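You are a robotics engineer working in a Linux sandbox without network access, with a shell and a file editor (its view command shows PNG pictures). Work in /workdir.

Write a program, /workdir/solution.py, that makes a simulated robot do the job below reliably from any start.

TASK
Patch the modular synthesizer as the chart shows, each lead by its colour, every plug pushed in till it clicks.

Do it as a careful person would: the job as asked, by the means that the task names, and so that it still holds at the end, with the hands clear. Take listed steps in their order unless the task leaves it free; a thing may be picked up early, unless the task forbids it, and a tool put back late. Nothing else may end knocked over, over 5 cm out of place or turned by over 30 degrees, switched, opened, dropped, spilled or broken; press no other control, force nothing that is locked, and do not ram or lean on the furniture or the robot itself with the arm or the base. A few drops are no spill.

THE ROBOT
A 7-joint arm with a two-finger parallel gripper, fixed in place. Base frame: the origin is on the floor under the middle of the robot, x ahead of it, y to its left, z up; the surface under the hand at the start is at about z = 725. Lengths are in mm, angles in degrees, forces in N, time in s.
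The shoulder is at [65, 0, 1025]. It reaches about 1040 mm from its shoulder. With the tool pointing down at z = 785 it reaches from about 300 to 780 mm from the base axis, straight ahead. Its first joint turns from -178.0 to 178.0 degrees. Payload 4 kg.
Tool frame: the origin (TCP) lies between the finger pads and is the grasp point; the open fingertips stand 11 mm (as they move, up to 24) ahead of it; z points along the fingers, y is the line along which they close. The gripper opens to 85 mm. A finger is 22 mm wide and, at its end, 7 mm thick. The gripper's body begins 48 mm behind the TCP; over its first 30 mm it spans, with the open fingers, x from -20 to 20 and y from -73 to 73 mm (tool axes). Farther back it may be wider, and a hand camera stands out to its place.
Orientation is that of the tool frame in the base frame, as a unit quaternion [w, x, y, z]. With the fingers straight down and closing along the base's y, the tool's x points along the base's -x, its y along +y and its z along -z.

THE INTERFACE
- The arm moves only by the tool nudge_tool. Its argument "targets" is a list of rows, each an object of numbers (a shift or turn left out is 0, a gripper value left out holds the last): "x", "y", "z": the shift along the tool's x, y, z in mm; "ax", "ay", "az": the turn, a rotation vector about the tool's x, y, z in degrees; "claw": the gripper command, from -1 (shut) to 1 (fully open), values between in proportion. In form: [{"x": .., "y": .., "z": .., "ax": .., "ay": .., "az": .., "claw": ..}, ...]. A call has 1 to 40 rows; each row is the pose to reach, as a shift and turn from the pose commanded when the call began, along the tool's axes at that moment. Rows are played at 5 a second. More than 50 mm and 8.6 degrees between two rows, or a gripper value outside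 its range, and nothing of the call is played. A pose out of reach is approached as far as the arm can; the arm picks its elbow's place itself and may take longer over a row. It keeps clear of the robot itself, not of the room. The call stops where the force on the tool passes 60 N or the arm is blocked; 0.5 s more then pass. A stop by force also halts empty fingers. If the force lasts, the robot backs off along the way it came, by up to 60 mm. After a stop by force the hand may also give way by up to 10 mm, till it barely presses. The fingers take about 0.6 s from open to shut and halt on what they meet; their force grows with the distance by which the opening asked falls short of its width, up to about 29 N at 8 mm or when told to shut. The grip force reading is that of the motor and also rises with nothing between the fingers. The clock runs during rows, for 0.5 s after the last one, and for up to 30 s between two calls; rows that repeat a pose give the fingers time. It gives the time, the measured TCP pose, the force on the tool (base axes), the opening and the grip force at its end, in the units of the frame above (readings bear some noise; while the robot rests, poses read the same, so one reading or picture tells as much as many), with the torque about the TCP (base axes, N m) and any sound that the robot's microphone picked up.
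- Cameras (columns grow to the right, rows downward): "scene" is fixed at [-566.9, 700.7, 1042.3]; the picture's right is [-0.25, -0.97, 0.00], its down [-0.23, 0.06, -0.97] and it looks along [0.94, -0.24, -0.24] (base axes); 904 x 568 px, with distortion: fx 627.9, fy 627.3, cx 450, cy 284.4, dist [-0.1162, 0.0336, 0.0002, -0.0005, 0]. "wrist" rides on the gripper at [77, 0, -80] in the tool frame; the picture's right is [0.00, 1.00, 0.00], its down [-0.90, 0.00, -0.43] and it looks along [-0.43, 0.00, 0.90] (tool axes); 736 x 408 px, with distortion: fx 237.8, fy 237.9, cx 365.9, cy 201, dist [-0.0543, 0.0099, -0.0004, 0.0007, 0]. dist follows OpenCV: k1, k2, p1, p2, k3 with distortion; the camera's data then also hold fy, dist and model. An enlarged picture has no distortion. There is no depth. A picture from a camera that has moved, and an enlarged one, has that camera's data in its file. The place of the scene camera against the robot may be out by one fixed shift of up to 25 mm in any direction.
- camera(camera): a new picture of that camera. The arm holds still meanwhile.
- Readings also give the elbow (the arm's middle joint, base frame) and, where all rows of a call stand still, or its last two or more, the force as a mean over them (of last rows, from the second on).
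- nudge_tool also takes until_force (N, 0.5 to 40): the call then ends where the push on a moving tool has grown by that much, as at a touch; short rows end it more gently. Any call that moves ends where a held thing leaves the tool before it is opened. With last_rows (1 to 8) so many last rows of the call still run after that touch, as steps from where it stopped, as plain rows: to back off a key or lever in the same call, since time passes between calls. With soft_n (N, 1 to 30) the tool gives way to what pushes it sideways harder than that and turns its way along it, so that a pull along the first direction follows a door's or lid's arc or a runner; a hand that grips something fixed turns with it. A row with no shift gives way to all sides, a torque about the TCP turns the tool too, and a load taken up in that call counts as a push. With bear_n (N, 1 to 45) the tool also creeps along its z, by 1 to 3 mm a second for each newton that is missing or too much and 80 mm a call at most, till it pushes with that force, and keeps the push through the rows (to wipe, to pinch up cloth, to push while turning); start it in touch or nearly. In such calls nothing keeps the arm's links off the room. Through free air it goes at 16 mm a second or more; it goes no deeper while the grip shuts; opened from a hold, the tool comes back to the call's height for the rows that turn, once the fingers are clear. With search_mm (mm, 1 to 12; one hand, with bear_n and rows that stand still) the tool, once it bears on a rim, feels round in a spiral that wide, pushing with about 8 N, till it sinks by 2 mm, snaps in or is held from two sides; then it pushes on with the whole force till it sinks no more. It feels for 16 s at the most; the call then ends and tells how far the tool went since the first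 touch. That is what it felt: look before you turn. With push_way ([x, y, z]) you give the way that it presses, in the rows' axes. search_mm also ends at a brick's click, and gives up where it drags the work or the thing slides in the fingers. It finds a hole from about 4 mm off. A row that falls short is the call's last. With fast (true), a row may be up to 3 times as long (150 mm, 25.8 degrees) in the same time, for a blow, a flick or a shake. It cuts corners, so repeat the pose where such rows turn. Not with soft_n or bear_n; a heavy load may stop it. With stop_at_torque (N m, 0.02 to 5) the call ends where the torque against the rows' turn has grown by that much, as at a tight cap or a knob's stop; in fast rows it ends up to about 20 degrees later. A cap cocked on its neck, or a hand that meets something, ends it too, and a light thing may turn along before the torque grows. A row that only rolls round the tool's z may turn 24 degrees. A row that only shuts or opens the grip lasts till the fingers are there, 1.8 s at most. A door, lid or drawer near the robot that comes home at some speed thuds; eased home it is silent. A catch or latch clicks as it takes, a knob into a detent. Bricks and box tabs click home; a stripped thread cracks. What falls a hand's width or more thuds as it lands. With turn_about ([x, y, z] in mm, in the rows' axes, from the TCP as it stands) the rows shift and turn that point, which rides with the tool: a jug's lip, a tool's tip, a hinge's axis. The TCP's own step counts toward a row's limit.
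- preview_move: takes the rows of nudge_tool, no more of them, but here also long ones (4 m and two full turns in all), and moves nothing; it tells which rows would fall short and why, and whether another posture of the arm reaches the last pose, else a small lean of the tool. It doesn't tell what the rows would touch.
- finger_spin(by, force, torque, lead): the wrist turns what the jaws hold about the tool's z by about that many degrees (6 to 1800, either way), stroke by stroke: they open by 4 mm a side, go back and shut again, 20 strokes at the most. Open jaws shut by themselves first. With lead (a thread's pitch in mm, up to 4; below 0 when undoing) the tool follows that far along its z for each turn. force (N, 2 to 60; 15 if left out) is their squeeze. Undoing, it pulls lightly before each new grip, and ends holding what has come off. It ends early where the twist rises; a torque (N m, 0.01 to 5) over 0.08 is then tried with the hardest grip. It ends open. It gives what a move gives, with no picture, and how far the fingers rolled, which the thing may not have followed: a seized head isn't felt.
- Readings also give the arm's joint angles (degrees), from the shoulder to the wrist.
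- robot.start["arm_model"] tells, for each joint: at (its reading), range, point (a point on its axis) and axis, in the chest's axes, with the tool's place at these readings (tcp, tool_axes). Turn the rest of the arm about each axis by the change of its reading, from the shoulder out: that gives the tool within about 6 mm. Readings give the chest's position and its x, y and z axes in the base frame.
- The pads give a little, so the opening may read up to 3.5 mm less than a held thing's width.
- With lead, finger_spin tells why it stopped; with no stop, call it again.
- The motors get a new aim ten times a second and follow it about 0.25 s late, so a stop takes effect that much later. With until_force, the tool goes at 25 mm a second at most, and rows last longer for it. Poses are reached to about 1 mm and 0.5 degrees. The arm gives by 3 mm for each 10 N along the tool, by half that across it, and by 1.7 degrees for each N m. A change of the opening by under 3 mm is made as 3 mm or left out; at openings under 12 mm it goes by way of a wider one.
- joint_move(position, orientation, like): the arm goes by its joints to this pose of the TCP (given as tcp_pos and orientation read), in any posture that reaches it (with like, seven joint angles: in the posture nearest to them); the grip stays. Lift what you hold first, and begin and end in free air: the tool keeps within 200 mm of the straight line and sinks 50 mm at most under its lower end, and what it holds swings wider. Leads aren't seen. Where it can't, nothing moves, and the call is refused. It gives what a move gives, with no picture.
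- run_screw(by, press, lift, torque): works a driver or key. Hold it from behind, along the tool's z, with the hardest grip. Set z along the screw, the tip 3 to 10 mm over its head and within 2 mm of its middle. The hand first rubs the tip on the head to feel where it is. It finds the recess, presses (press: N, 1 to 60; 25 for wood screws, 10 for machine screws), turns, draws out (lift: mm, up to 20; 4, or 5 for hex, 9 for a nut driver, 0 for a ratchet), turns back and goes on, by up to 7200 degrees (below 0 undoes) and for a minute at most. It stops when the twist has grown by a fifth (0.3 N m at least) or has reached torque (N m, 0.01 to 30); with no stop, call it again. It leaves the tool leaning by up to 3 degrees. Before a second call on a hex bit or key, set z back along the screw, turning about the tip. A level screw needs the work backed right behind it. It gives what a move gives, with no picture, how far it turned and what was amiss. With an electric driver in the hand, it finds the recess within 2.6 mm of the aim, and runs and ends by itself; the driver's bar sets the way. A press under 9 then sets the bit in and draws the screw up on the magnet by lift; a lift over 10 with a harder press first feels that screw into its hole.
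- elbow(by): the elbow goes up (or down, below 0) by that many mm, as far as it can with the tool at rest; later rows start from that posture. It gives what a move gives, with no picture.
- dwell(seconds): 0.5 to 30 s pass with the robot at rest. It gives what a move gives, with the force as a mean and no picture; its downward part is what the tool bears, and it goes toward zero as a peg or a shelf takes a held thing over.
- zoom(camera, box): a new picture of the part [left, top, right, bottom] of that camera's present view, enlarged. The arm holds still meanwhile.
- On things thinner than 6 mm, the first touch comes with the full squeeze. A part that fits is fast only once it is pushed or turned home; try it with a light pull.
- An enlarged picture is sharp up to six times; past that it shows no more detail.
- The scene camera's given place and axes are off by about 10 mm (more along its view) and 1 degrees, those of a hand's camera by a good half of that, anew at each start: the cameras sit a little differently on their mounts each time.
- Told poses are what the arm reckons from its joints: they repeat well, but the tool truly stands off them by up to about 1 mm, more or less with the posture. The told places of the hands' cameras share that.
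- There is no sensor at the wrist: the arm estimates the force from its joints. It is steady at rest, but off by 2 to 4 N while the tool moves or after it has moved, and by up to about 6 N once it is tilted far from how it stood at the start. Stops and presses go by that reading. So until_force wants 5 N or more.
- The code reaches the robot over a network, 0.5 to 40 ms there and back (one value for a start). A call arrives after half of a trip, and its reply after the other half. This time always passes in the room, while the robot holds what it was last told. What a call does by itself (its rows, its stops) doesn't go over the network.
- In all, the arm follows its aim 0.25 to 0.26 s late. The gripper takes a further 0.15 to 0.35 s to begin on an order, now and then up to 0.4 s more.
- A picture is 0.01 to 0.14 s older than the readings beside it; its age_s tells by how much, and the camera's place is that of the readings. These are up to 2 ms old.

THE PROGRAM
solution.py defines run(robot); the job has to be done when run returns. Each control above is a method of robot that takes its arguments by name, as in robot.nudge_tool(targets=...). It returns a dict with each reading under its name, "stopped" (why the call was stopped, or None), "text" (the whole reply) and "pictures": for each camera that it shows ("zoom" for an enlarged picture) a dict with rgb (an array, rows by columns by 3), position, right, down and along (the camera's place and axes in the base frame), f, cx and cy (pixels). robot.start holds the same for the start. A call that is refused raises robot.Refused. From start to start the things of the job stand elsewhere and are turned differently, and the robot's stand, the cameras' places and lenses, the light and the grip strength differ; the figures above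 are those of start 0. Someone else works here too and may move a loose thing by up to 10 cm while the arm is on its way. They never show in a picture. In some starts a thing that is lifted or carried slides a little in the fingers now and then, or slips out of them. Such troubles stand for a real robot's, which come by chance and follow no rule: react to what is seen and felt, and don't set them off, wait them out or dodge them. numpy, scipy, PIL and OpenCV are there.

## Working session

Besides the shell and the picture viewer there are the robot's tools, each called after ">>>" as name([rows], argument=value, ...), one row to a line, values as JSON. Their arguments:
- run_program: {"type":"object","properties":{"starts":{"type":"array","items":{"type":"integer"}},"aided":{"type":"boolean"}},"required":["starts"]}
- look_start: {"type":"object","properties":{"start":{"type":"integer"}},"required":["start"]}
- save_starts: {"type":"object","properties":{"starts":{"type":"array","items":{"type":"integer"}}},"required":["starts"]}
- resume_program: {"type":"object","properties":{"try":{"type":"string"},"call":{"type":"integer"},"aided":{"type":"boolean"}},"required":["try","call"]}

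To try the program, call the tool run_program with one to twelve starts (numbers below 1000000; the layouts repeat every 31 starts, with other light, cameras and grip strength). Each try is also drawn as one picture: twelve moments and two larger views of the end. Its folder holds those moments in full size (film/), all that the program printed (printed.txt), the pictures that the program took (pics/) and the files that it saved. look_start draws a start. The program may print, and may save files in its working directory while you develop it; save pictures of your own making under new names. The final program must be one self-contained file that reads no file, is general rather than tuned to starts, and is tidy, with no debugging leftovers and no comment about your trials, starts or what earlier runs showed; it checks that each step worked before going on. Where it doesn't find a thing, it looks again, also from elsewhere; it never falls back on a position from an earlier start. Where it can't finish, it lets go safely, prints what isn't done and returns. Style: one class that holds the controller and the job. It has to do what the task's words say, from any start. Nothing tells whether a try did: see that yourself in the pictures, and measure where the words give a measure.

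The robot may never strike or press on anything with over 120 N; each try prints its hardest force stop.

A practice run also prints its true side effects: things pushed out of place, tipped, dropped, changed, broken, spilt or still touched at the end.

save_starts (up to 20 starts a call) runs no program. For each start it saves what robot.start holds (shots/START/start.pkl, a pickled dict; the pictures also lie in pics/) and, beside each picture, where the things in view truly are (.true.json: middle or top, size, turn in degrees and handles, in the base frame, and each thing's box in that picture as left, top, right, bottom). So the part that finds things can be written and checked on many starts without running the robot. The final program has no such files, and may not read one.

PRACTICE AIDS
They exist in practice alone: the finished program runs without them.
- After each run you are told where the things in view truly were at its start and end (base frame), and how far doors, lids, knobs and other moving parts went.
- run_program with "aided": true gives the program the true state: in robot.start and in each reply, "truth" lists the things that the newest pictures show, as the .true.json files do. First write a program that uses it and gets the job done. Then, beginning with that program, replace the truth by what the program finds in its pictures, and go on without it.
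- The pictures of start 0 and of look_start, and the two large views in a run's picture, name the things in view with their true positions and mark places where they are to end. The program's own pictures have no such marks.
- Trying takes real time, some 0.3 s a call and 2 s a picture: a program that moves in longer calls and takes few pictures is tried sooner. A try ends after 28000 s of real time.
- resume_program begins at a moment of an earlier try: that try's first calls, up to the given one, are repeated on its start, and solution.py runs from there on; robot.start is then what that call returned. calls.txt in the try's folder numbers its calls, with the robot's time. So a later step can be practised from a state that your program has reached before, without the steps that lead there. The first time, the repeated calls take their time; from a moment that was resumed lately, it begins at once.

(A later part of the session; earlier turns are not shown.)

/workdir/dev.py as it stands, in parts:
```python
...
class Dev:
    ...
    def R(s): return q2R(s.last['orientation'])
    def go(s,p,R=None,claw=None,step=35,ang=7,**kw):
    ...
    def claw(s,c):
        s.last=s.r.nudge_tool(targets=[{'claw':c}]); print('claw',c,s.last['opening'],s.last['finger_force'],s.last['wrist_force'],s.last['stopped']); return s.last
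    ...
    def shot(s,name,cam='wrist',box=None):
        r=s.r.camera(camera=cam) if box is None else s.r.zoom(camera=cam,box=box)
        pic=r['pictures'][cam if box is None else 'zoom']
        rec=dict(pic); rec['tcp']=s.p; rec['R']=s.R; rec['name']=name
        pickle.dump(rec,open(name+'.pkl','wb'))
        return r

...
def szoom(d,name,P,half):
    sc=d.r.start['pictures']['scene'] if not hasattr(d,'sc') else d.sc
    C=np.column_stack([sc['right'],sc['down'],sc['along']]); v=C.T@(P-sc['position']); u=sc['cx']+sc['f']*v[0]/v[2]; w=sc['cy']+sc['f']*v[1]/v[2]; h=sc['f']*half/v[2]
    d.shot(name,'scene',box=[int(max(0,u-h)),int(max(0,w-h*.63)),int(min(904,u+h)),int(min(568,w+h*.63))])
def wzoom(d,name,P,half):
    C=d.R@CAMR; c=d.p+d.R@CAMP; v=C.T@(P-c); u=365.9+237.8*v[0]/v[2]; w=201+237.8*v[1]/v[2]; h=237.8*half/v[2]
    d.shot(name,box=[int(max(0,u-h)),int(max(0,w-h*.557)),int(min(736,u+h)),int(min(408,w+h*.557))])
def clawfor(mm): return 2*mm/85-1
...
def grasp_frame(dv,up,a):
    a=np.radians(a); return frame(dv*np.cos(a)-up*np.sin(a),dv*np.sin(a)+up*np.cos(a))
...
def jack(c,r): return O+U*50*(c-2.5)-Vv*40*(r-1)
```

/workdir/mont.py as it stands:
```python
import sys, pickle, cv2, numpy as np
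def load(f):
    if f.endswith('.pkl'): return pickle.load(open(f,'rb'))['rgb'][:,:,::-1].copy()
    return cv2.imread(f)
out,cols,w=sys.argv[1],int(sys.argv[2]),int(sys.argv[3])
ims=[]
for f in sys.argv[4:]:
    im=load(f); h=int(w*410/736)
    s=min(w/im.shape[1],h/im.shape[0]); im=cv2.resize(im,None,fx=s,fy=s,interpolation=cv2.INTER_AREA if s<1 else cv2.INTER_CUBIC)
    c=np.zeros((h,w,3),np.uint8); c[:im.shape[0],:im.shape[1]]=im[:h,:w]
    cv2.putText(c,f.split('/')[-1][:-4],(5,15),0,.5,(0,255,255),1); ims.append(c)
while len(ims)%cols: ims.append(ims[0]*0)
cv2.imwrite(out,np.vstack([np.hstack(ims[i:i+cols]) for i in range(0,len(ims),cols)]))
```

>>> run_program(starts=[1], aided=true)

```text
start 1: the program ran to its end; ended at 30 s after 19 calls; force stops 0; side effects: patch red a is still touched; picture: runs/006_start1/film.png
truly, at the start (base frame, mm): patch lead middle [543.0, 415.0, 729.0]; patch plug middle [472.0, 321.0, 731.0], turned 149.0 degrees; patch plug middle [507.0, 315.0, 731.0], turned 145.0 degrees; patch lead middle [638.0, 436.0, 728.0]; patch plug middle [660.0, 325.0, 731.0], turned 43.0 degrees; patch plug middle [695.0, 339.0, 731.0], turned 83.0 degrees; patch lead middle [533.0, -215.0, 728.0]; patch plug middle [518.0, -103.0, 731.0], turned 146.0 degrees; patch plug middle [556.0, -104.0, 731.0], turned 154.0 degrees; patch lead middle [401.0, 299.0, 728.0]; patch plug middle [429.0, 190.0, 731.0], turned 179.0 degrees; patch plug middle [464.0, 205.0, 731.0], turned -170.0 degrees; patch lead middle [596.0, -228.0, 728.0]; patch plug middle [619.0, -117.0, 731.0], turned 11.0 degrees; patch plug middle [654.0, -131.0, 731.0], turned 3.0 degrees; patch lead middle [562.0, 449.0, 729.0]
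truly, at the end (base frame, mm): patch lead middle [543.0, 415.0, 729.0]; patch plug middle [472.0, 321.0, 731.0], turned 149.0 degrees; patch plug middle [507.0, 315.0, 731.0], turned 145.0 degrees; patch lead middle [638.0, 436.0, 728.0]; patch plug middle [660.0, 325.0, 731.0], turned 43.0 degrees; patch plug middle [695.0, 339.0, 731.0], turned 83.0 degrees; patch lead middle [533.0, -215.0, 728.0]; patch plug middle [518.0, -103.0, 731.0], turned 146.0 degrees; patch lead middle [463.0, 73.0, 829.0]; patch plug middle [551.0, 76.0, 859.0], turned 91.0 degrees; patch plug middle [500.0, 180.0, 733.0], turned 148.0 degrees; patch lead middle [596.0, -228.0, 728.0]; patch lead middle [562.0, 449.0, 729.0]; patch plug middle [577.0, 339.0, 731.0], turned -23.0 degrees; patch plug middle [602.0, 342.0, 731.0], turned 15.0 degrees; patch lead middle [440.0, -113.0, 728.0]
t: 13.4
tcp_pos: [422.0, 208.1, 827.2]
orientation: [0.277, 0.721, -0.48, 0.416]
wrist_force: [-2.6, 1.8, -0.7]
ft_torque: [-0.09, -0.52, -0.15]
opening: 85.3
finger_force: 0.0
joint angles: [92.1, 72.9, 59.2, 91.3, -3.1, 66.1, -111.7]
elbow: [54.2, 404.0, 1143.0]
chest position: [-0.0, 0.2, 1024.8]
chest axes: [[1.0, 0.0, 0.0], [0.0, 1.0, 0.0], [0.0, 0.0, 1.0]]
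go [422.1 207.3 767.5] -> [422.2, 206.3, 767.6] ang err 0.14 None [-0.8, 2.4, 0.2] 28.1 [90.7, 79.0, 55.9, 89.6, -6.3, 63.3, -114.7] t 15.8
go [422.1 207.3 749.5] -> [422.3, 207.8, 749.1] ang err 0.17 None [-0.3, 2.2, -0.2] 28.1 [90.3, 81.0, 55.0, 88.4, -7.2, 62.9, -115.8] t 16.7
go [422.1 207.3 747.5] -> [422.2, 207.7, 748.7] ang err 0.14 None [-0.2, 2.1, 0.2] 28.1 [90.3, 81.0, 54.9, 88.4, -7.3, 62.8, -115.8] t 17.6
claw -1 11.9 28.4 [-0.5, 2.5, -0.4] None
go [422.1 207.3 847.5] -> [421.4, 207.1, 847.7] ang err 0.16 None [-1.4, 3.8, -2.0] 11.9 [92.5, 70.6, 60.2, 91.9, -1.8, 67.0, -110.9] t 20.8
[7.08012702e+00 3.87577522e-14 4.53156986e+01] [5.00000000e-01 6.89666116e-17 8.66025404e-01]
go [544.7  92.5 877.9] -> [545.5, 92.4, 877.3] ang err 0.23 None [-0.6, 1.2, -0.2] 11.9 [42.1, 37.2, 15.5, 101.0, 36.0, 48.3, 29.1] t 27.6
```

```bash
cd /workdir && python3 mont.py v/m.jpg 3 640 runs/006_start1/b{0,2,3,4,5,6,7,8,9}.pkl; cat runs/006_start1/calls.txt | tr '\n' ';'
```

```text
1 13.4 s joint_move;2 14.4 s dwell;3 15.8 s nudge_tool;4 15.9 s camera;5 15.9 s zoom;6 16.7 s nudge_tool;7 17.6 s nudge_tool;8 17.6 s zoom;9 18.8 s nudge_tool;10 18.8 s zoom;11 18.9 s zoom;12 20.8 s nudge_tool;13 20.9 s zoom;14 20.9 s zoom;15 27.6 s nudge_tool;16 27.7 s camera;17 27.7 s camera;18 30.3 s dwell;19 30.3 s camera;
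```

View /workdir/v/m.jpg

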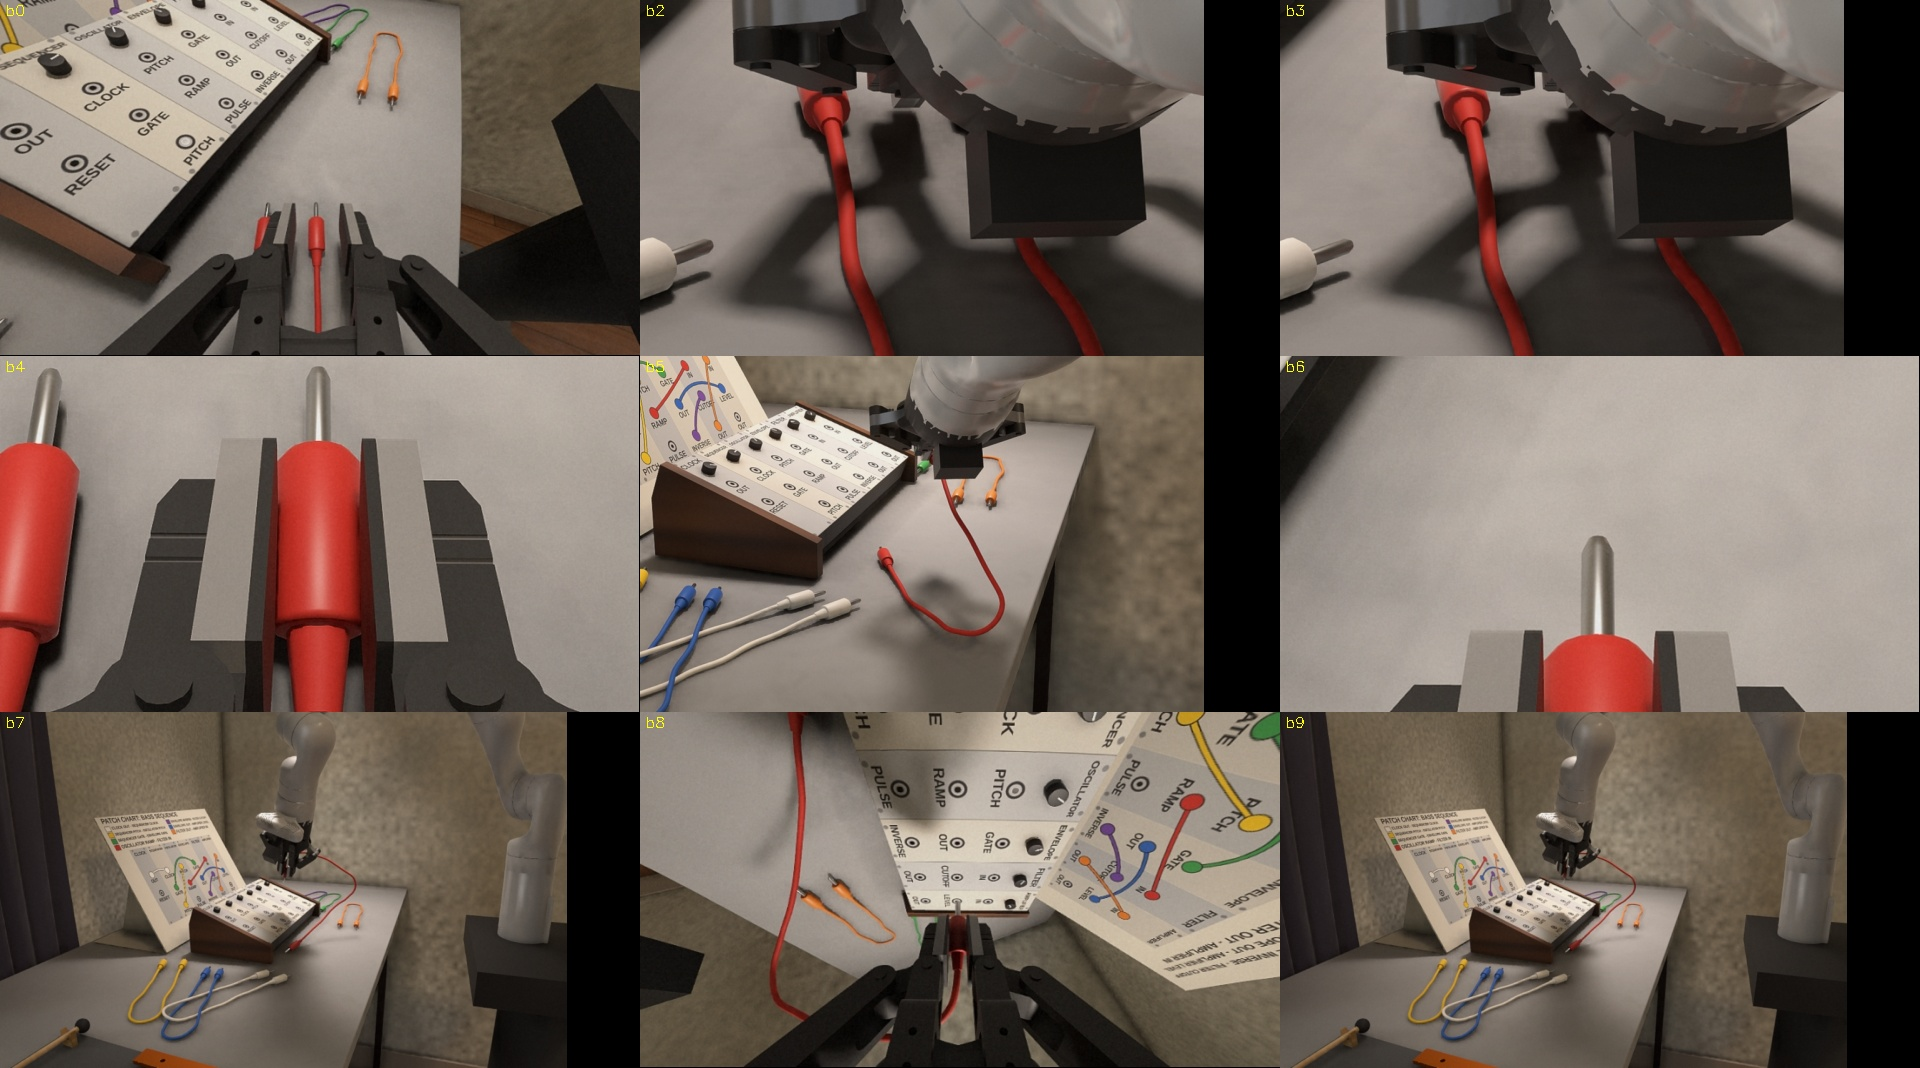

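```bash
cd /workdir && cat > solution.py <<'EOF'
import sys, os, time, pickle
sys.path.insert(0,'/workdir')
from dev import *
def run(robot):
    d=Dev(robot); d.sc=pickle.load(open('/workdir/shots/1/start.pkl','rb'))['pictures']['scene']
    d.last=robot.dwell(seconds=.5)
    a=30; Pt=np.array([7.08,0,45.3]); R2=grasp_frame(-N,-U,a); J=jack(2,1)
    d.go(J+N*8-R2@Pt,R2,step=12,ang=5)
    wzoom(d,'c0',d.p+d.R@Pt,33); szoom(d,'c1',J+N*40,100)
    d.go(J+N*3-R2@Pt,R2,step=12,ang=5)
    wzoom(d,'c2',d.p+d.R@Pt,33)
    d.go(J-N*16-R2@Pt,R2,step=1.5,until_force=6); print(d.last['text'])
    print('tip',(d.p+d.R@Pt-J)@np.c_[U,Vv,N])
    wzoom(d,'c3',d.p+d.R@Pt,33)
    r=robot.nudge_tool(targets=[{}]*3,bear_n=20,search_mm=4,push_way=[.5,0,.866]); d.last=r; print(r['text'])
    print('tip',(d.p+d.R@Pt-J)@np.c_[U,Vv,N])
    wzoom(d,'c4',d.p+d.R@Pt,33); szoom(d,'c5',J+N*40,100)
    d.claw(clawfor(22))
    d.go(d.p-d.R[:,2]*70,step=12)
    d.shot('c6'); szoom(d,'c7',J+N*40,250)
EOF
```

```text
(no output)
```

>>> resume_program(try="runs/006_start1", call=19, aided=true)

```text
start 1: the program ran to its end; ended at 57 s after 15 calls; force stops 0; side effects: none; picture: runs/007_start1/film.png
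truly, at the start (base frame, mm): patch lead middle [543.0, 415.0, 729.0]; patch plug middle [472.0, 321.0, 731.0], turned 149.0 degrees; patch plug middle [507.0, 315.0, 731.0], turned 145.0 degrees; patch lead middle [638.0, 436.0, 728.0]; patch plug middle [660.0, 325.0, 731.0], turned 43.0 degrees; patch plug middle [695.0, 339.0, 731.0], turned 83.0 degrees; patch lead middle [533.0, -215.0, 728.0]; patch plug middle [518.0, -103.0, 731.0], turned 146.0 degrees; patch plug middle [556.0, -104.0, 731.0], turned 154.0 degrees; patch lead middle [401.0, 299.0, 728.0]; patch plug middle [429.0, 190.0, 731.0], turned 179.0 degrees; patch plug middle [464.0, 205.0, 731.0], turned -170.0 degrees; patch lead middle [596.0, -228.0, 728.0]; patch plug middle [619.0, -117.0, 731.0], turned 11.0 degrees; patch plug middle [654.0, -131.0, 731.0], turned 3.0 degrees; patch lead middle [562.0, 449.0, 729.0]
truly, at the end (base frame, mm): patch lead middle [543.0, 415.0, 729.0]; patch plug middle [472.0, 321.0, 731.0], turned 149.0 degrees; patch plug middle [507.0, 315.0, 731.0], turned 145.0 degrees; patch lead middle [638.0, 436.0, 728.0]; patch plug middle [660.0, 325.0, 731.0], turned 43.0 degrees; patch plug middle [695.0, 339.0, 731.0], turned 83.0 degrees; patch lead middle [533.0, -215.0, 728.0]; patch plug middle [518.0, -103.0, 731.0], turned 146.0 degrees; patch lead middle [486.0, 55.0, 783.0]; patch plug middle [574.0, 77.0, 795.0], turned 96.0 degrees; patch plug middle [501.0, 177.0, 731.0], turned 166.0 degrees; patch lead middle [596.0, -228.0, 728.0]; patch lead middle [562.0, 449.0, 729.0]; patch plug middle [577.0, 339.0, 731.0], turned -23.0 degrees; patch plug middle [602.0, 342.0, 731.0], turned 15.0 degrees; patch lead middle [440.0, -113.0, 728.0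]
go [562.5  92.5 829. ] -> [563.0, 92.3, 829.1] ang err 0.23 None [-0.5, 4.3, 0.1] 11.9 [41.0, 43.9, 15.9, 99.5, 37.0, 43.3, 26.4] t 32.9
go [564.2  92.5 824.3] -> [564.0, 93.1, 824.3] ang err 0.41 None [-1.0, 4.3, 0.1] 11.9 [41.5, 44.7, 16.3, 99.4, 37.4, 43.1, 25.7] t 33.7
go [570.7  92.5 806.5] -> [566.8, 92.5, 816.3] ang err 0.54 stopped in row 9: the force on the tool changed by as much as was asked; the commanded pose now lies on the row's line, as far along as the tool got [-0.6, 4.8, -3.2] 11.9 [40.7, 45.4, 16.0, 99.5, 37.5, 41.7, 25.9] t 36.1
t: 36.1
tcp_pos: [566.8, 92.5, 816.3]
orientation: [0.296, 0.703, 0.644, -0.06]
wrist_force: [-0.6, 4.8, -3.2]
ft_torque: [-0.64, -0.47, -0.18]
opening: 11.9
finger_force: 28.8
joint angles: [40.7, 45.4, 16.0, 99.5, 37.5, 41.7, 25.9]
elbow: [292.1, 192.1, 1319.0]
joints allow a turn about the tool's z of: [280.0, -170.0]
chest position: [0.1, 0.2, 1024.8]
chest axes: [[1.0, 0.0, -0.0001], [0.0, 1.0, 0.0], [0.0001, 0.0, 1.0]]
stopped in row 9: the force on the tool changed by as much as was asked; the commanded pose now lies on the row's line, as far along as the tool got
tip [-0.30825359 -0.41057524 -5.52596625]
t: 53.2
tcp_pos: [569.7, 93.5, 811.8]
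orientation: [0.289, 0.727, 0.619, -0.063]
wrist_force: [-3.4, 5.2, 7.0]
mean force: [-4.05, 3.87, 6.62]
ft_torque: [-0.65, -0.34, -0.22]
opening: 11.6
finger_force: 29.0
joint angles: [39.3, 46.5, 14.9, 96.9, 35.4, 43.9, 24.6]
elbow: [300.1, 190.0, 1313.3]
joints allow a turn about the tool's z of: [280.0, -170.0]
the tool went since the first touch: [2.0, 0.7, -2.3]
chest position: [-0.2, 0.2, 1024.8]
chest axes: [[1.0, 0.0, 0.0002], [0.0, 1.0, 0.0], [-0.0002, 0.0, 1.0]]
tip [ -1.03240954  -0.18486531 -10.62892565]
claw -0.48235294117647054 21.6 0.0 [-0.9, 4.0, -0.3] None
go [551.  128.4 869.7] -> [551.1, 127.3, 865.6] ang err 0.00 None [-1.8, 3.6, -0.6] 21.6 [42.7, 40.9, 13.0, 94.9, 33.2, 52.8, 26.0] t 56.6
```

```bash
cd /workdir && python3 mont.py v/m.jpg 3 640 runs/007_start1/c{0,1,2,3,4,5,6,7}.pkl; cat runs/007_start1/calls.txt | tail -15| tr '\n' ';'
```

```text
20 31.4 s dwell;21 32.9 s nudge_tool;22 33.0 s zoom;23 33.0 s zoom;24 33.7 s nudge_tool;25 33.8 s zoom;26 36.1 s nudge_tool;27 36.1 s zoom;28 53.2 s nudge_tool;29 53.3 s zoom;30 53.3 s zoom;31 54.9 s nudge_tool;32 56.6 s nudge_tool;33 56.6 s camera;34 56.7 s zoom;
```

View /workdir/v/m.jpg

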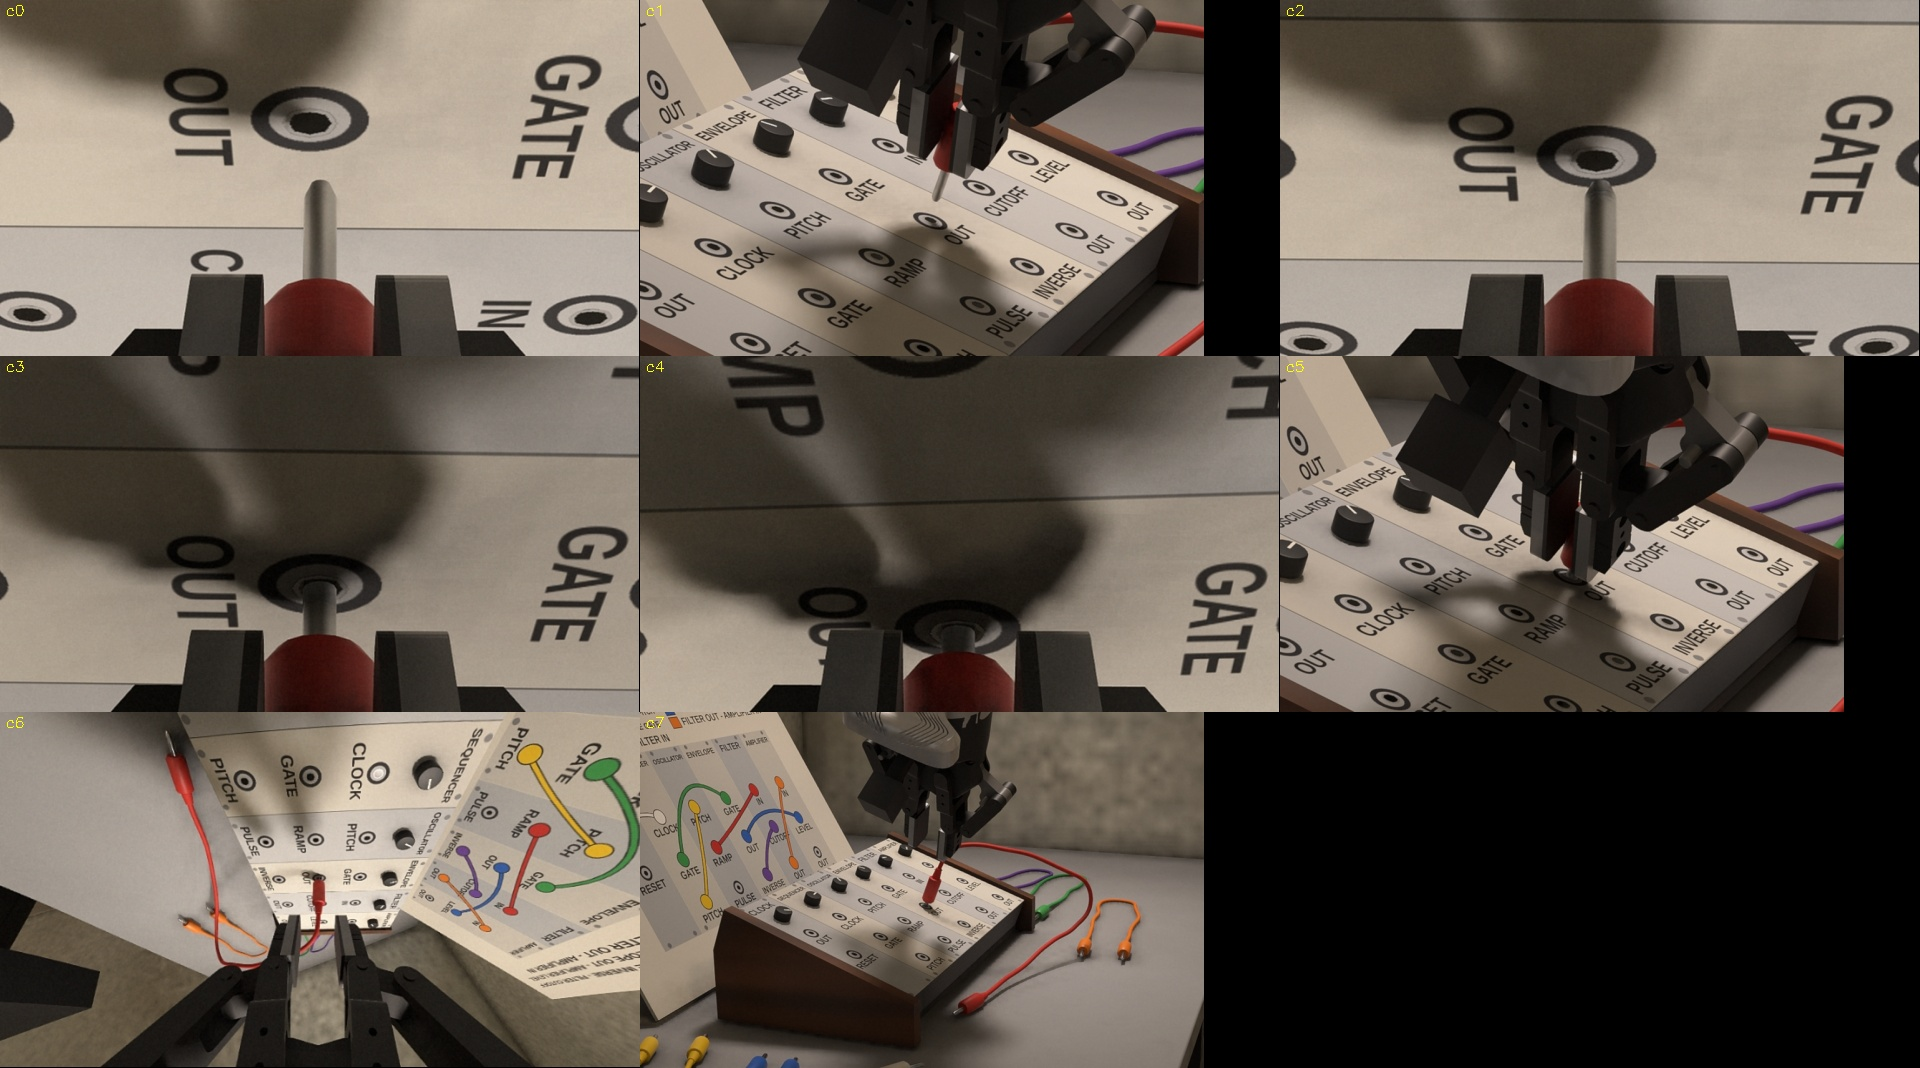

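```bash
cd /workdir && cat > solution.py <<'EOF'
import sys, os, time, pickle
sys.path.insert(0,'/workdir')
from dev import *
def run(robot):
    d=Dev(robot); d.sc=pickle.load(open('/workdir/shots/1/start.pkl','rb'))['pictures']['scene']
    d.last=robot.dwell(seconds=.5)
    a=30; Pt=np.array([7.08,0,45.3]); R2=grasp_frame(-N,-U,a); J=jack(2,1); B=np.c_[U,Vv,N]
    f0=np.array(d.last['wrist_force'])
    for i in range(14):
        row=dict(x=.5*2,z=.866*2)
        r=d.last=robot.nudge_tool(targets=[row]*3)
        print(i,'tip',((d.p+d.R@Pt-J)@B).round(1),'F',((np.array(r.get('mean force',r['wrist_force']))-f0)@B).round(1),r['opening'],r['stopped'],{k:v for k,v in r.items() if 'sound' in k or 'hear' in k})
        if 'click' in r['text']: print(r['text'])
        if i in (7,9,11,13): wzoom(d,f'c{i}',d.p+d.R@Pt,33)
        if ((np.array(r['wrist_force'])-f0)@N)>28: break
    szoom(d,'c5',J+N*20,60)
    d.claw(clawfor(22))
    szoom(d,'c6',J+N*20,60)
    d.go(d.p-d.R[:,2]*70,step=12)
    wzoom(d,'c8',J+N*10,50); szoom(d,'c10',J+N*20,60)
EOF
```

```text
(no output)
```

>>> resume_program(try="runs/007_start1", call=25, aided=true)

```text
start 1: the program ran to its end; ended at 54 s after 25 calls; force stops 0; side effects: none; picture: runs/008_start1/film.png
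truly, at the start (base frame, mm): patch lead middle [543.0, 415.0, 729.0]; patch plug middle [472.0, 321.0, 731.0], turned 149.0 degrees; patch plug middle [507.0, 315.0, 731.0], turned 145.0 degrees; patch lead middle [638.0, 436.0, 728.0]; patch plug middle [660.0, 325.0, 731.0], turned 43.0 degrees; patch plug middle [695.0, 339.0, 731.0], turned 83.0 degrees; patch lead middle [533.0, -215.0, 728.0]; patch plug middle [518.0, -103.0, 731.0], turned 146.0 degrees; patch plug middle [556.0, -104.0, 731.0], turned 154.0 degrees; patch lead middle [401.0, 299.0, 728.0]; patch plug middle [429.0, 190.0, 731.0], turned 179.0 degrees; patch plug middle [464.0, 205.0, 731.0], turned -170.0 degrees; patch lead middle [596.0, -228.0, 728.0]; patch plug middle [619.0, -117.0, 731.0], turned 11.0 degrees; patch plug middle [654.0, -131.0, 731.0], turned 3.0 degrees; patch lead middle [562.0, 449.0, 729.0]
truly, at the end (base frame, mm): patch lead middle [543.0, 415.0, 729.0]; patch plug middle [472.0, 321.0, 731.0], turned 149.0 degrees; patch plug middle [507.0, 315.0, 731.0], turned 145.0 degrees; patch lead middle [638.0, 436.0, 728.0]; patch plug middle [660.0, 325.0, 731.0], turned 43.0 degrees; patch plug middle [695.0, 339.0, 731.0], turned 83.0 degrees; patch lead middle [533.0, -215.0, 728.0]; patch plug middle [518.0, -103.0, 731.0], turned 146.0 degrees; patch lead middle [485.0, 57.0, 786.0]; patch plug middle [576.0, 77.0, 790.0], turned 91.0 degrees; patch plug middle [501.0, 178.0, 732.0], turned 162.0 degrees; patch lead middle [596.0, -228.0, 728.0]; patch lead middle [562.0, 449.0, 729.0]; patch plug middle [577.0, 339.0, 731.0], turned -23.0 degrees; patch plug middle [602.0, 342.0, 731.0], turned 15.0 degrees; patch lead middle [440.0, -113.0, 728.0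]
0 tip [ 0.5 -0.6  1.3] F [-0.8 -0.2  0.2] 11.9 None {}
1 tip [ 0.1 -0.2 -1. ] F [-0.8 -0.2  0.1] 11.9 None {}
2 tip [-0.4 -0.4 -2. ] F [-0.8  0.1  0.7] 11.9 None {}
3 tip [-0.2 -0.4 -3.3] F [-1.3 -1.2  3. ] 11.9 None {}
4 tip [-0.2 -0.6 -4.1] F [-1.2 -1.3  5. ] 11.9 None {}
5 tip [-0.4 -0.8 -7.1] F [-1.2  0.2  3.2] 11.9 None {}
6 tip [-0.2 -0.7 -7.7] F [-1.2 -0.4  5.9] 11.9 None {}
7 tip [-0.3 -0.7 -8.3] F [-1.2 -0.2  8.6] 11.9 None {}
8 tip [-0.3 -0.7 -9.3] F [-0.5 -1.2 11.6] 11.9 None {}
9 tip [ -0.2  -0.4 -12.8] F [-0.4 -0.4 11.4] 11.9 None {'heard': 'snap'}
10 tip [ -0.3  -0.4 -13.6] F [-0.8  0.7  9.7] 11.9 None {}
11 tip [ -0.3  -0.3 -13.7] F [-0.8 -0.6 13.9] 11.9 None {}
12 tip [ -0.1  -0.1 -14. ] F [-0.3 -0.2 16.8] 11.9 None {}
13 tip [ -0.   -0.4 -16.3] F [-0.8 -1.3 17.2] 11.9 None {}
claw -0.48235294117647054 21.6 0.1 [0.3, 3.7, -0.3] None
go [549.8 128.7 862.3] -> [552.3, 128.0, 855.3] ang err 0.74 None [-2.6, 2.5, 1.9] 21.6 [44.1, 41.8, 14.1, 96.7, 35.3, 49.9, 26.5] t 54.2
```

```bash
cd /workdir && python3 mont.py v/m.jpg 3 560 runs/008_start1/c{7,9,11,13,5,6,8,10}.pkl
```

```text
(no output)
```

View /workdir/v/m.jpg

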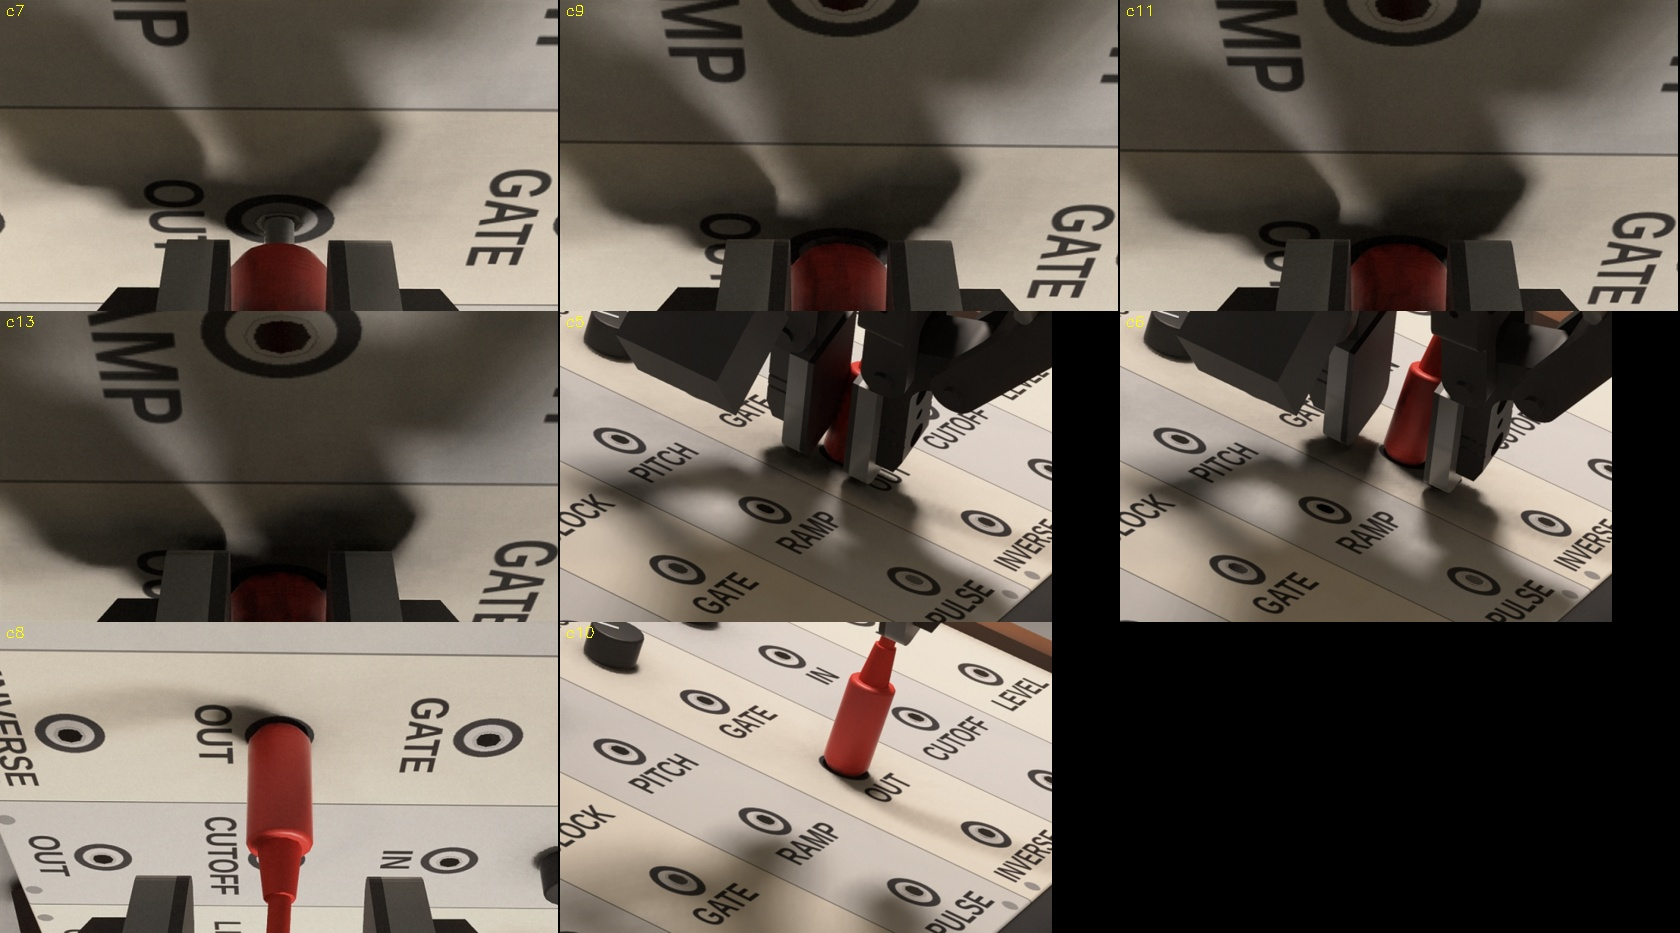

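```bash
cd /workdir && cat > f0.py <<'EOF'
import numpy as np, cv2, pickle, time, sys
from dev import *
SL=np.radians(20); MID=782.
JG=np.array([(50*(c-2.5),40*(1-r),0) for c in range(6) for r in range(3) if (c,r)!=(0,2)],float)
KN=np.array([(50*(c-2.5),68,6) for c in range(6)],float)
BL=np.array([(50*(c-2),v,0) for c in range(5) for v in (-40,0,40,68)]+[(-125,-40,0)]*3+[(u,v,0) for u in (-143,143) for v in (0,40)],float)
def axes(yaw):
    b=np.array([np.cos(yaw),np.sin(yaw),0]); u=np.array([b[1],-b[0],0]); v=b*np.cos(SL)+Z*np.sin(SL); return np.c_[u,v,np.cross(u,v)]
def project(p,P):
    v=(P-p['position'])@np.c_[p['right'],p['down'],p['along']]; z=np.maximum(v[...,2],1); x=v[...,0]/z; y=v[...,1]/z
    if 'dist' in p:
        k1,k2,p1,p2,k3=p['dist']; r=np.minimum(x*x+y*y,6); s=1+r*(k1+r*(k2+r*k3)); x,y=x*s+2*p1*x*y+p2*(r+2*x*x),y*s+p1*(r+2*y*y)+2*p2*x*y
    return np.stack([p['cx']+p['f']*x,p['cy']+p.get('fy',p['f'])*y],-1)
def find(p,dzs):
    g=p['rgb'].astype(np.float32).mean(2)
    bg=cv2.morphologyEx(g,cv2.MORPH_CLOSE,cv2.getStructuringElement(cv2.MORPH_ELLIPSE,(17,17)))
    dark=cv2.GaussianBlur((bg-g)/(bg+10),(0,0),1.3)
    dull=1-cv2.GaussianBlur(g,(0,0),1.3)/(bg+1); dull=dull+np.clip(0.5-bg/np.percentile(g,98),0,1)
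    st=3.; xs=np.arange(-400,1000,st); ys=np.arange(-900,900,st); X,Y=np.meshgrid(xs,ys); m=60
    best=[]
    for dz in dzs:
        def plane(im,z,border):
            uv=project(p,np.stack([X,Y,np.full_like(X,z)],-1)).astype(np.float32); return cv2.remap(im,uv[...,0],uv[...,1],cv2.INTER_LINEAR,borderValue=border)
        pts=np.vstack([JG,KN,BL]); w=np.r_[np.ones(23)/23,-np.ones(len(BL))/len(BL)]; zz=(pts@axes(0).T)[:,2].round(1); cache={}
        for z,wi in zip(zz,w):
            if (z,wi>0) not in cache: cache[z,wi>0]=plane(np.minimum(dark,.35) if wi>0 else dull,MID+dz+z,0 if wi>0 else .1)*np.float32(wi)
        for yaw in np.radians(np.arange(-90,91,2.)):
            o=np.round((pts@axes(yaw).T)[:,:2]/st).astype(int); S=np.zeros((len(ys)-2*m,len(xs)-2*m),np.float32)
            for (i,j),z,wi in zip(o,zz,w): S+=cache[z,wi>0][m+j:len(ys)-m+j,m+i:len(xs)-m+i]
            j,i=np.unravel_index(S.argmax(),S.shape); best.append((S[j,i],xs[i+m],ys[j+m],dz,yaw))
    best.sort(reverse=True); b=best[0]
    sec=[c for c in best if np.hypot(c[1]-b[1],c[2]-b[2])>110 or abs(c[4]-b[4])>.3][0]
    return b,sec
if __name__=='__main__':
  ims=[]; res={}
  for s in range(31):
    d=pickle.load(open(f'shots/{s}/start.pkl','rb')); t=time.time()
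    p=d['pictures']['scene']; b,sec=find(p,(-30,-20,-10,0,10,20,30)); bw,secw=find(d['pictures']['wrist'],(-5,0,5))
    print(s,'%.3f %.3f'%(b[0],sec[0]),b[1:4],np.degrees(b[4]).round(),'| %.3f %.3f'%(bw[0],secw[0]),np.array(bw[1:4]),np.degrees(bw[4]).round(),'%.1f'%(time.time()-t)); res[s]=(b,bw)
    im=p['rgb'][:,:,::-1].copy(); uv=project(p,np.vstack([JG,KN])@axes(b[4]).T+[b[1],b[2],MID+b[3]])
    for u in uv: cv2.circle(im,tuple(u.round().astype(int)),2,(0,0,255),-1)
    c=uv.mean(0).astype(int); ims.append(cv2.getRectSubPix(im,(260,170),tuple(map(float,c))))
  ims+= [ims[0]*0]*5
  cv2.imwrite('v/m.jpg',np.vstack([np.hstack(ims[i:i+6]) for i in range(0,36,6)])); pickle.dump(res,open('v/rough.pkl','wb'))
EOF
python3 f0.py | sed 's/np.float64//g'
```

```text
0 0.204 0.147 ((272.0), (399.0), 10) 46.0 | 0.201 0.129 [254. 411.  -5.] 48.0 3.8
1 0.256 0.174 ((566.0), (93.0), 20) 0.0 | 0.216 0.169 [578.  99.  -5.] 0.0 3.6
2 0.300 0.178 ((413.0), (24.0), 10) -2.0 | 0.307 0.185 [419.   3.   5.] -2.0 3.7
3 0.290 0.230 ((398.0), (456.0), -20) 46.0 | 0.266 0.189 [359. 447.   5.] 48.0 3.8
4 0.300 0.222 ((350.0), (387.0), 10) 46.0 | 0.152 0.087 [455. 270.  -5.] 42.0 3.6
5 0.305 0.180 ((608.0), (-3.0), 10) -6.0 | 0.284 0.110 [593.  12.   0.] -4.0 3.6
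6 0.278 0.165 ((470.0), (378.0), -20) 46.0 | 0.298 0.119 [434. 378.   5.] 46.0 3.6
7 0.215 0.153 ((317.0), (402.0), 0) 48.0 | 0.225 0.129 [329. 411.   0.] 50.0 3.6
8 0.294 0.189 ((272.0), (414.0), 0) 40.0 | 0.310 0.115 [257. 417.   5.] 42.0 3.6
9 0.306 0.193 ((389.0), (327.0), 20) 48.0 | 0.295 0.114 [380. 321.  -5.] 48.0 3.6
10 0.295 0.179 ((407.0), (483.0), 20) 46.0 | 0.280 0.120 [392. 492.  -5.] 48.0 3.6
11 0.309 0.198 ((653.0), (48.0), 20) 10.0 | 0.223 0.144 [647.  54.  -5.] 6.0 3.6
12 0.283 0.156 ((434.0), (-360.0), 0) -50.0 | 0.235 0.185 [ 392. -390.   -5.] -52.0 3.6
13 0.285 0.152 ((467.0), (156.0), 10) 4.0 | 0.308 0.107 [458. 162.   0.] 2.0 3.8
14 0.288 0.156 ((365.0), (345.0), 0) 38.0 | 0.247 0.104 [344. 357.   0.] 38.0 3.6
15 0.305 0.135 ((422.0), (354.0), 10) 48.0 | 0.293 0.099 [413. 348.   5.] 48.0 3.6
16 0.313 0.138 ((356.0), (441.0), 0) 54.0 | 0.310 0.142 [365. 441.  -5.] 54.0 3.6
17 0.265 0.176 ((419.0), (453.0), 20) 46.0 | 0.214 0.114 [440. 471.  -5.] 48.0 3.7
18 0.311 0.140 ((272.0), (447.0), 10) 40.0 | 0.158 0.142 [266. 432.  -5.] 42.0 3.8
19 0.281 0.175 ((425.0), (-423.0), 10) -38.0 | 0.290 0.116 [ 422. -417.    0.] -38.0 3.7
20 0.319 0.135 ((380.0), (498.0), 0) 44.0 | 0.219 0.116 [371. 504.  -5.] 46.0 3.7
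21 0.274 0.190 ((380.0), (366.0), 10) 46.0 | 0.244 0.121 [374. 369.  -5.] 46.0 3.7
22 0.311 0.224 ((341.0), (363.0), 10) 50.0 | 0.312 0.139 [335. 351.   0.] 48.0 3.7
23 0.267 0.178 ((578.0), (81.0), 10) -6.0 | 0.314 0.127 [581. 114.  -5.] -4.0 3.7
24 0.311 0.142 ((344.0), (363.0), 0) 46.0 | 0.282 0.126 [368. 384.  -5.] 46.0 3.6
25 0.256 0.195 ((413.0), (432.0), 20) 50.0 | 0.281 0.124 [392. 411.   0.] 50.0 3.7
26 0.266 0.173 ((494.0), (93.0), 0) 4.0 | 0.234 0.183 [494. 123.   0.] 8.0 3.6
27 0.301 0.241 ((377.0), (423.0), -10) 34.0 | 0.256 0.109 [350. 441.  -5.] 36.0 3.7
28 0.242 0.179 ((515.0), (48.0), 0) 0.0 | 0.147 0.128 [ 539. -123.    0.] -82.0 3.6
29 0.314 0.157 ((482.0), (33.0), 20) -2.0 | 0.304 0.129 [467.  27.   5.] 0.0 3.6
30 0.283 0.160 ((386.0), (432.0), 10) 36.0 | 0.303 0.132 [347. 447.  -5.] 36.0 3.6
```

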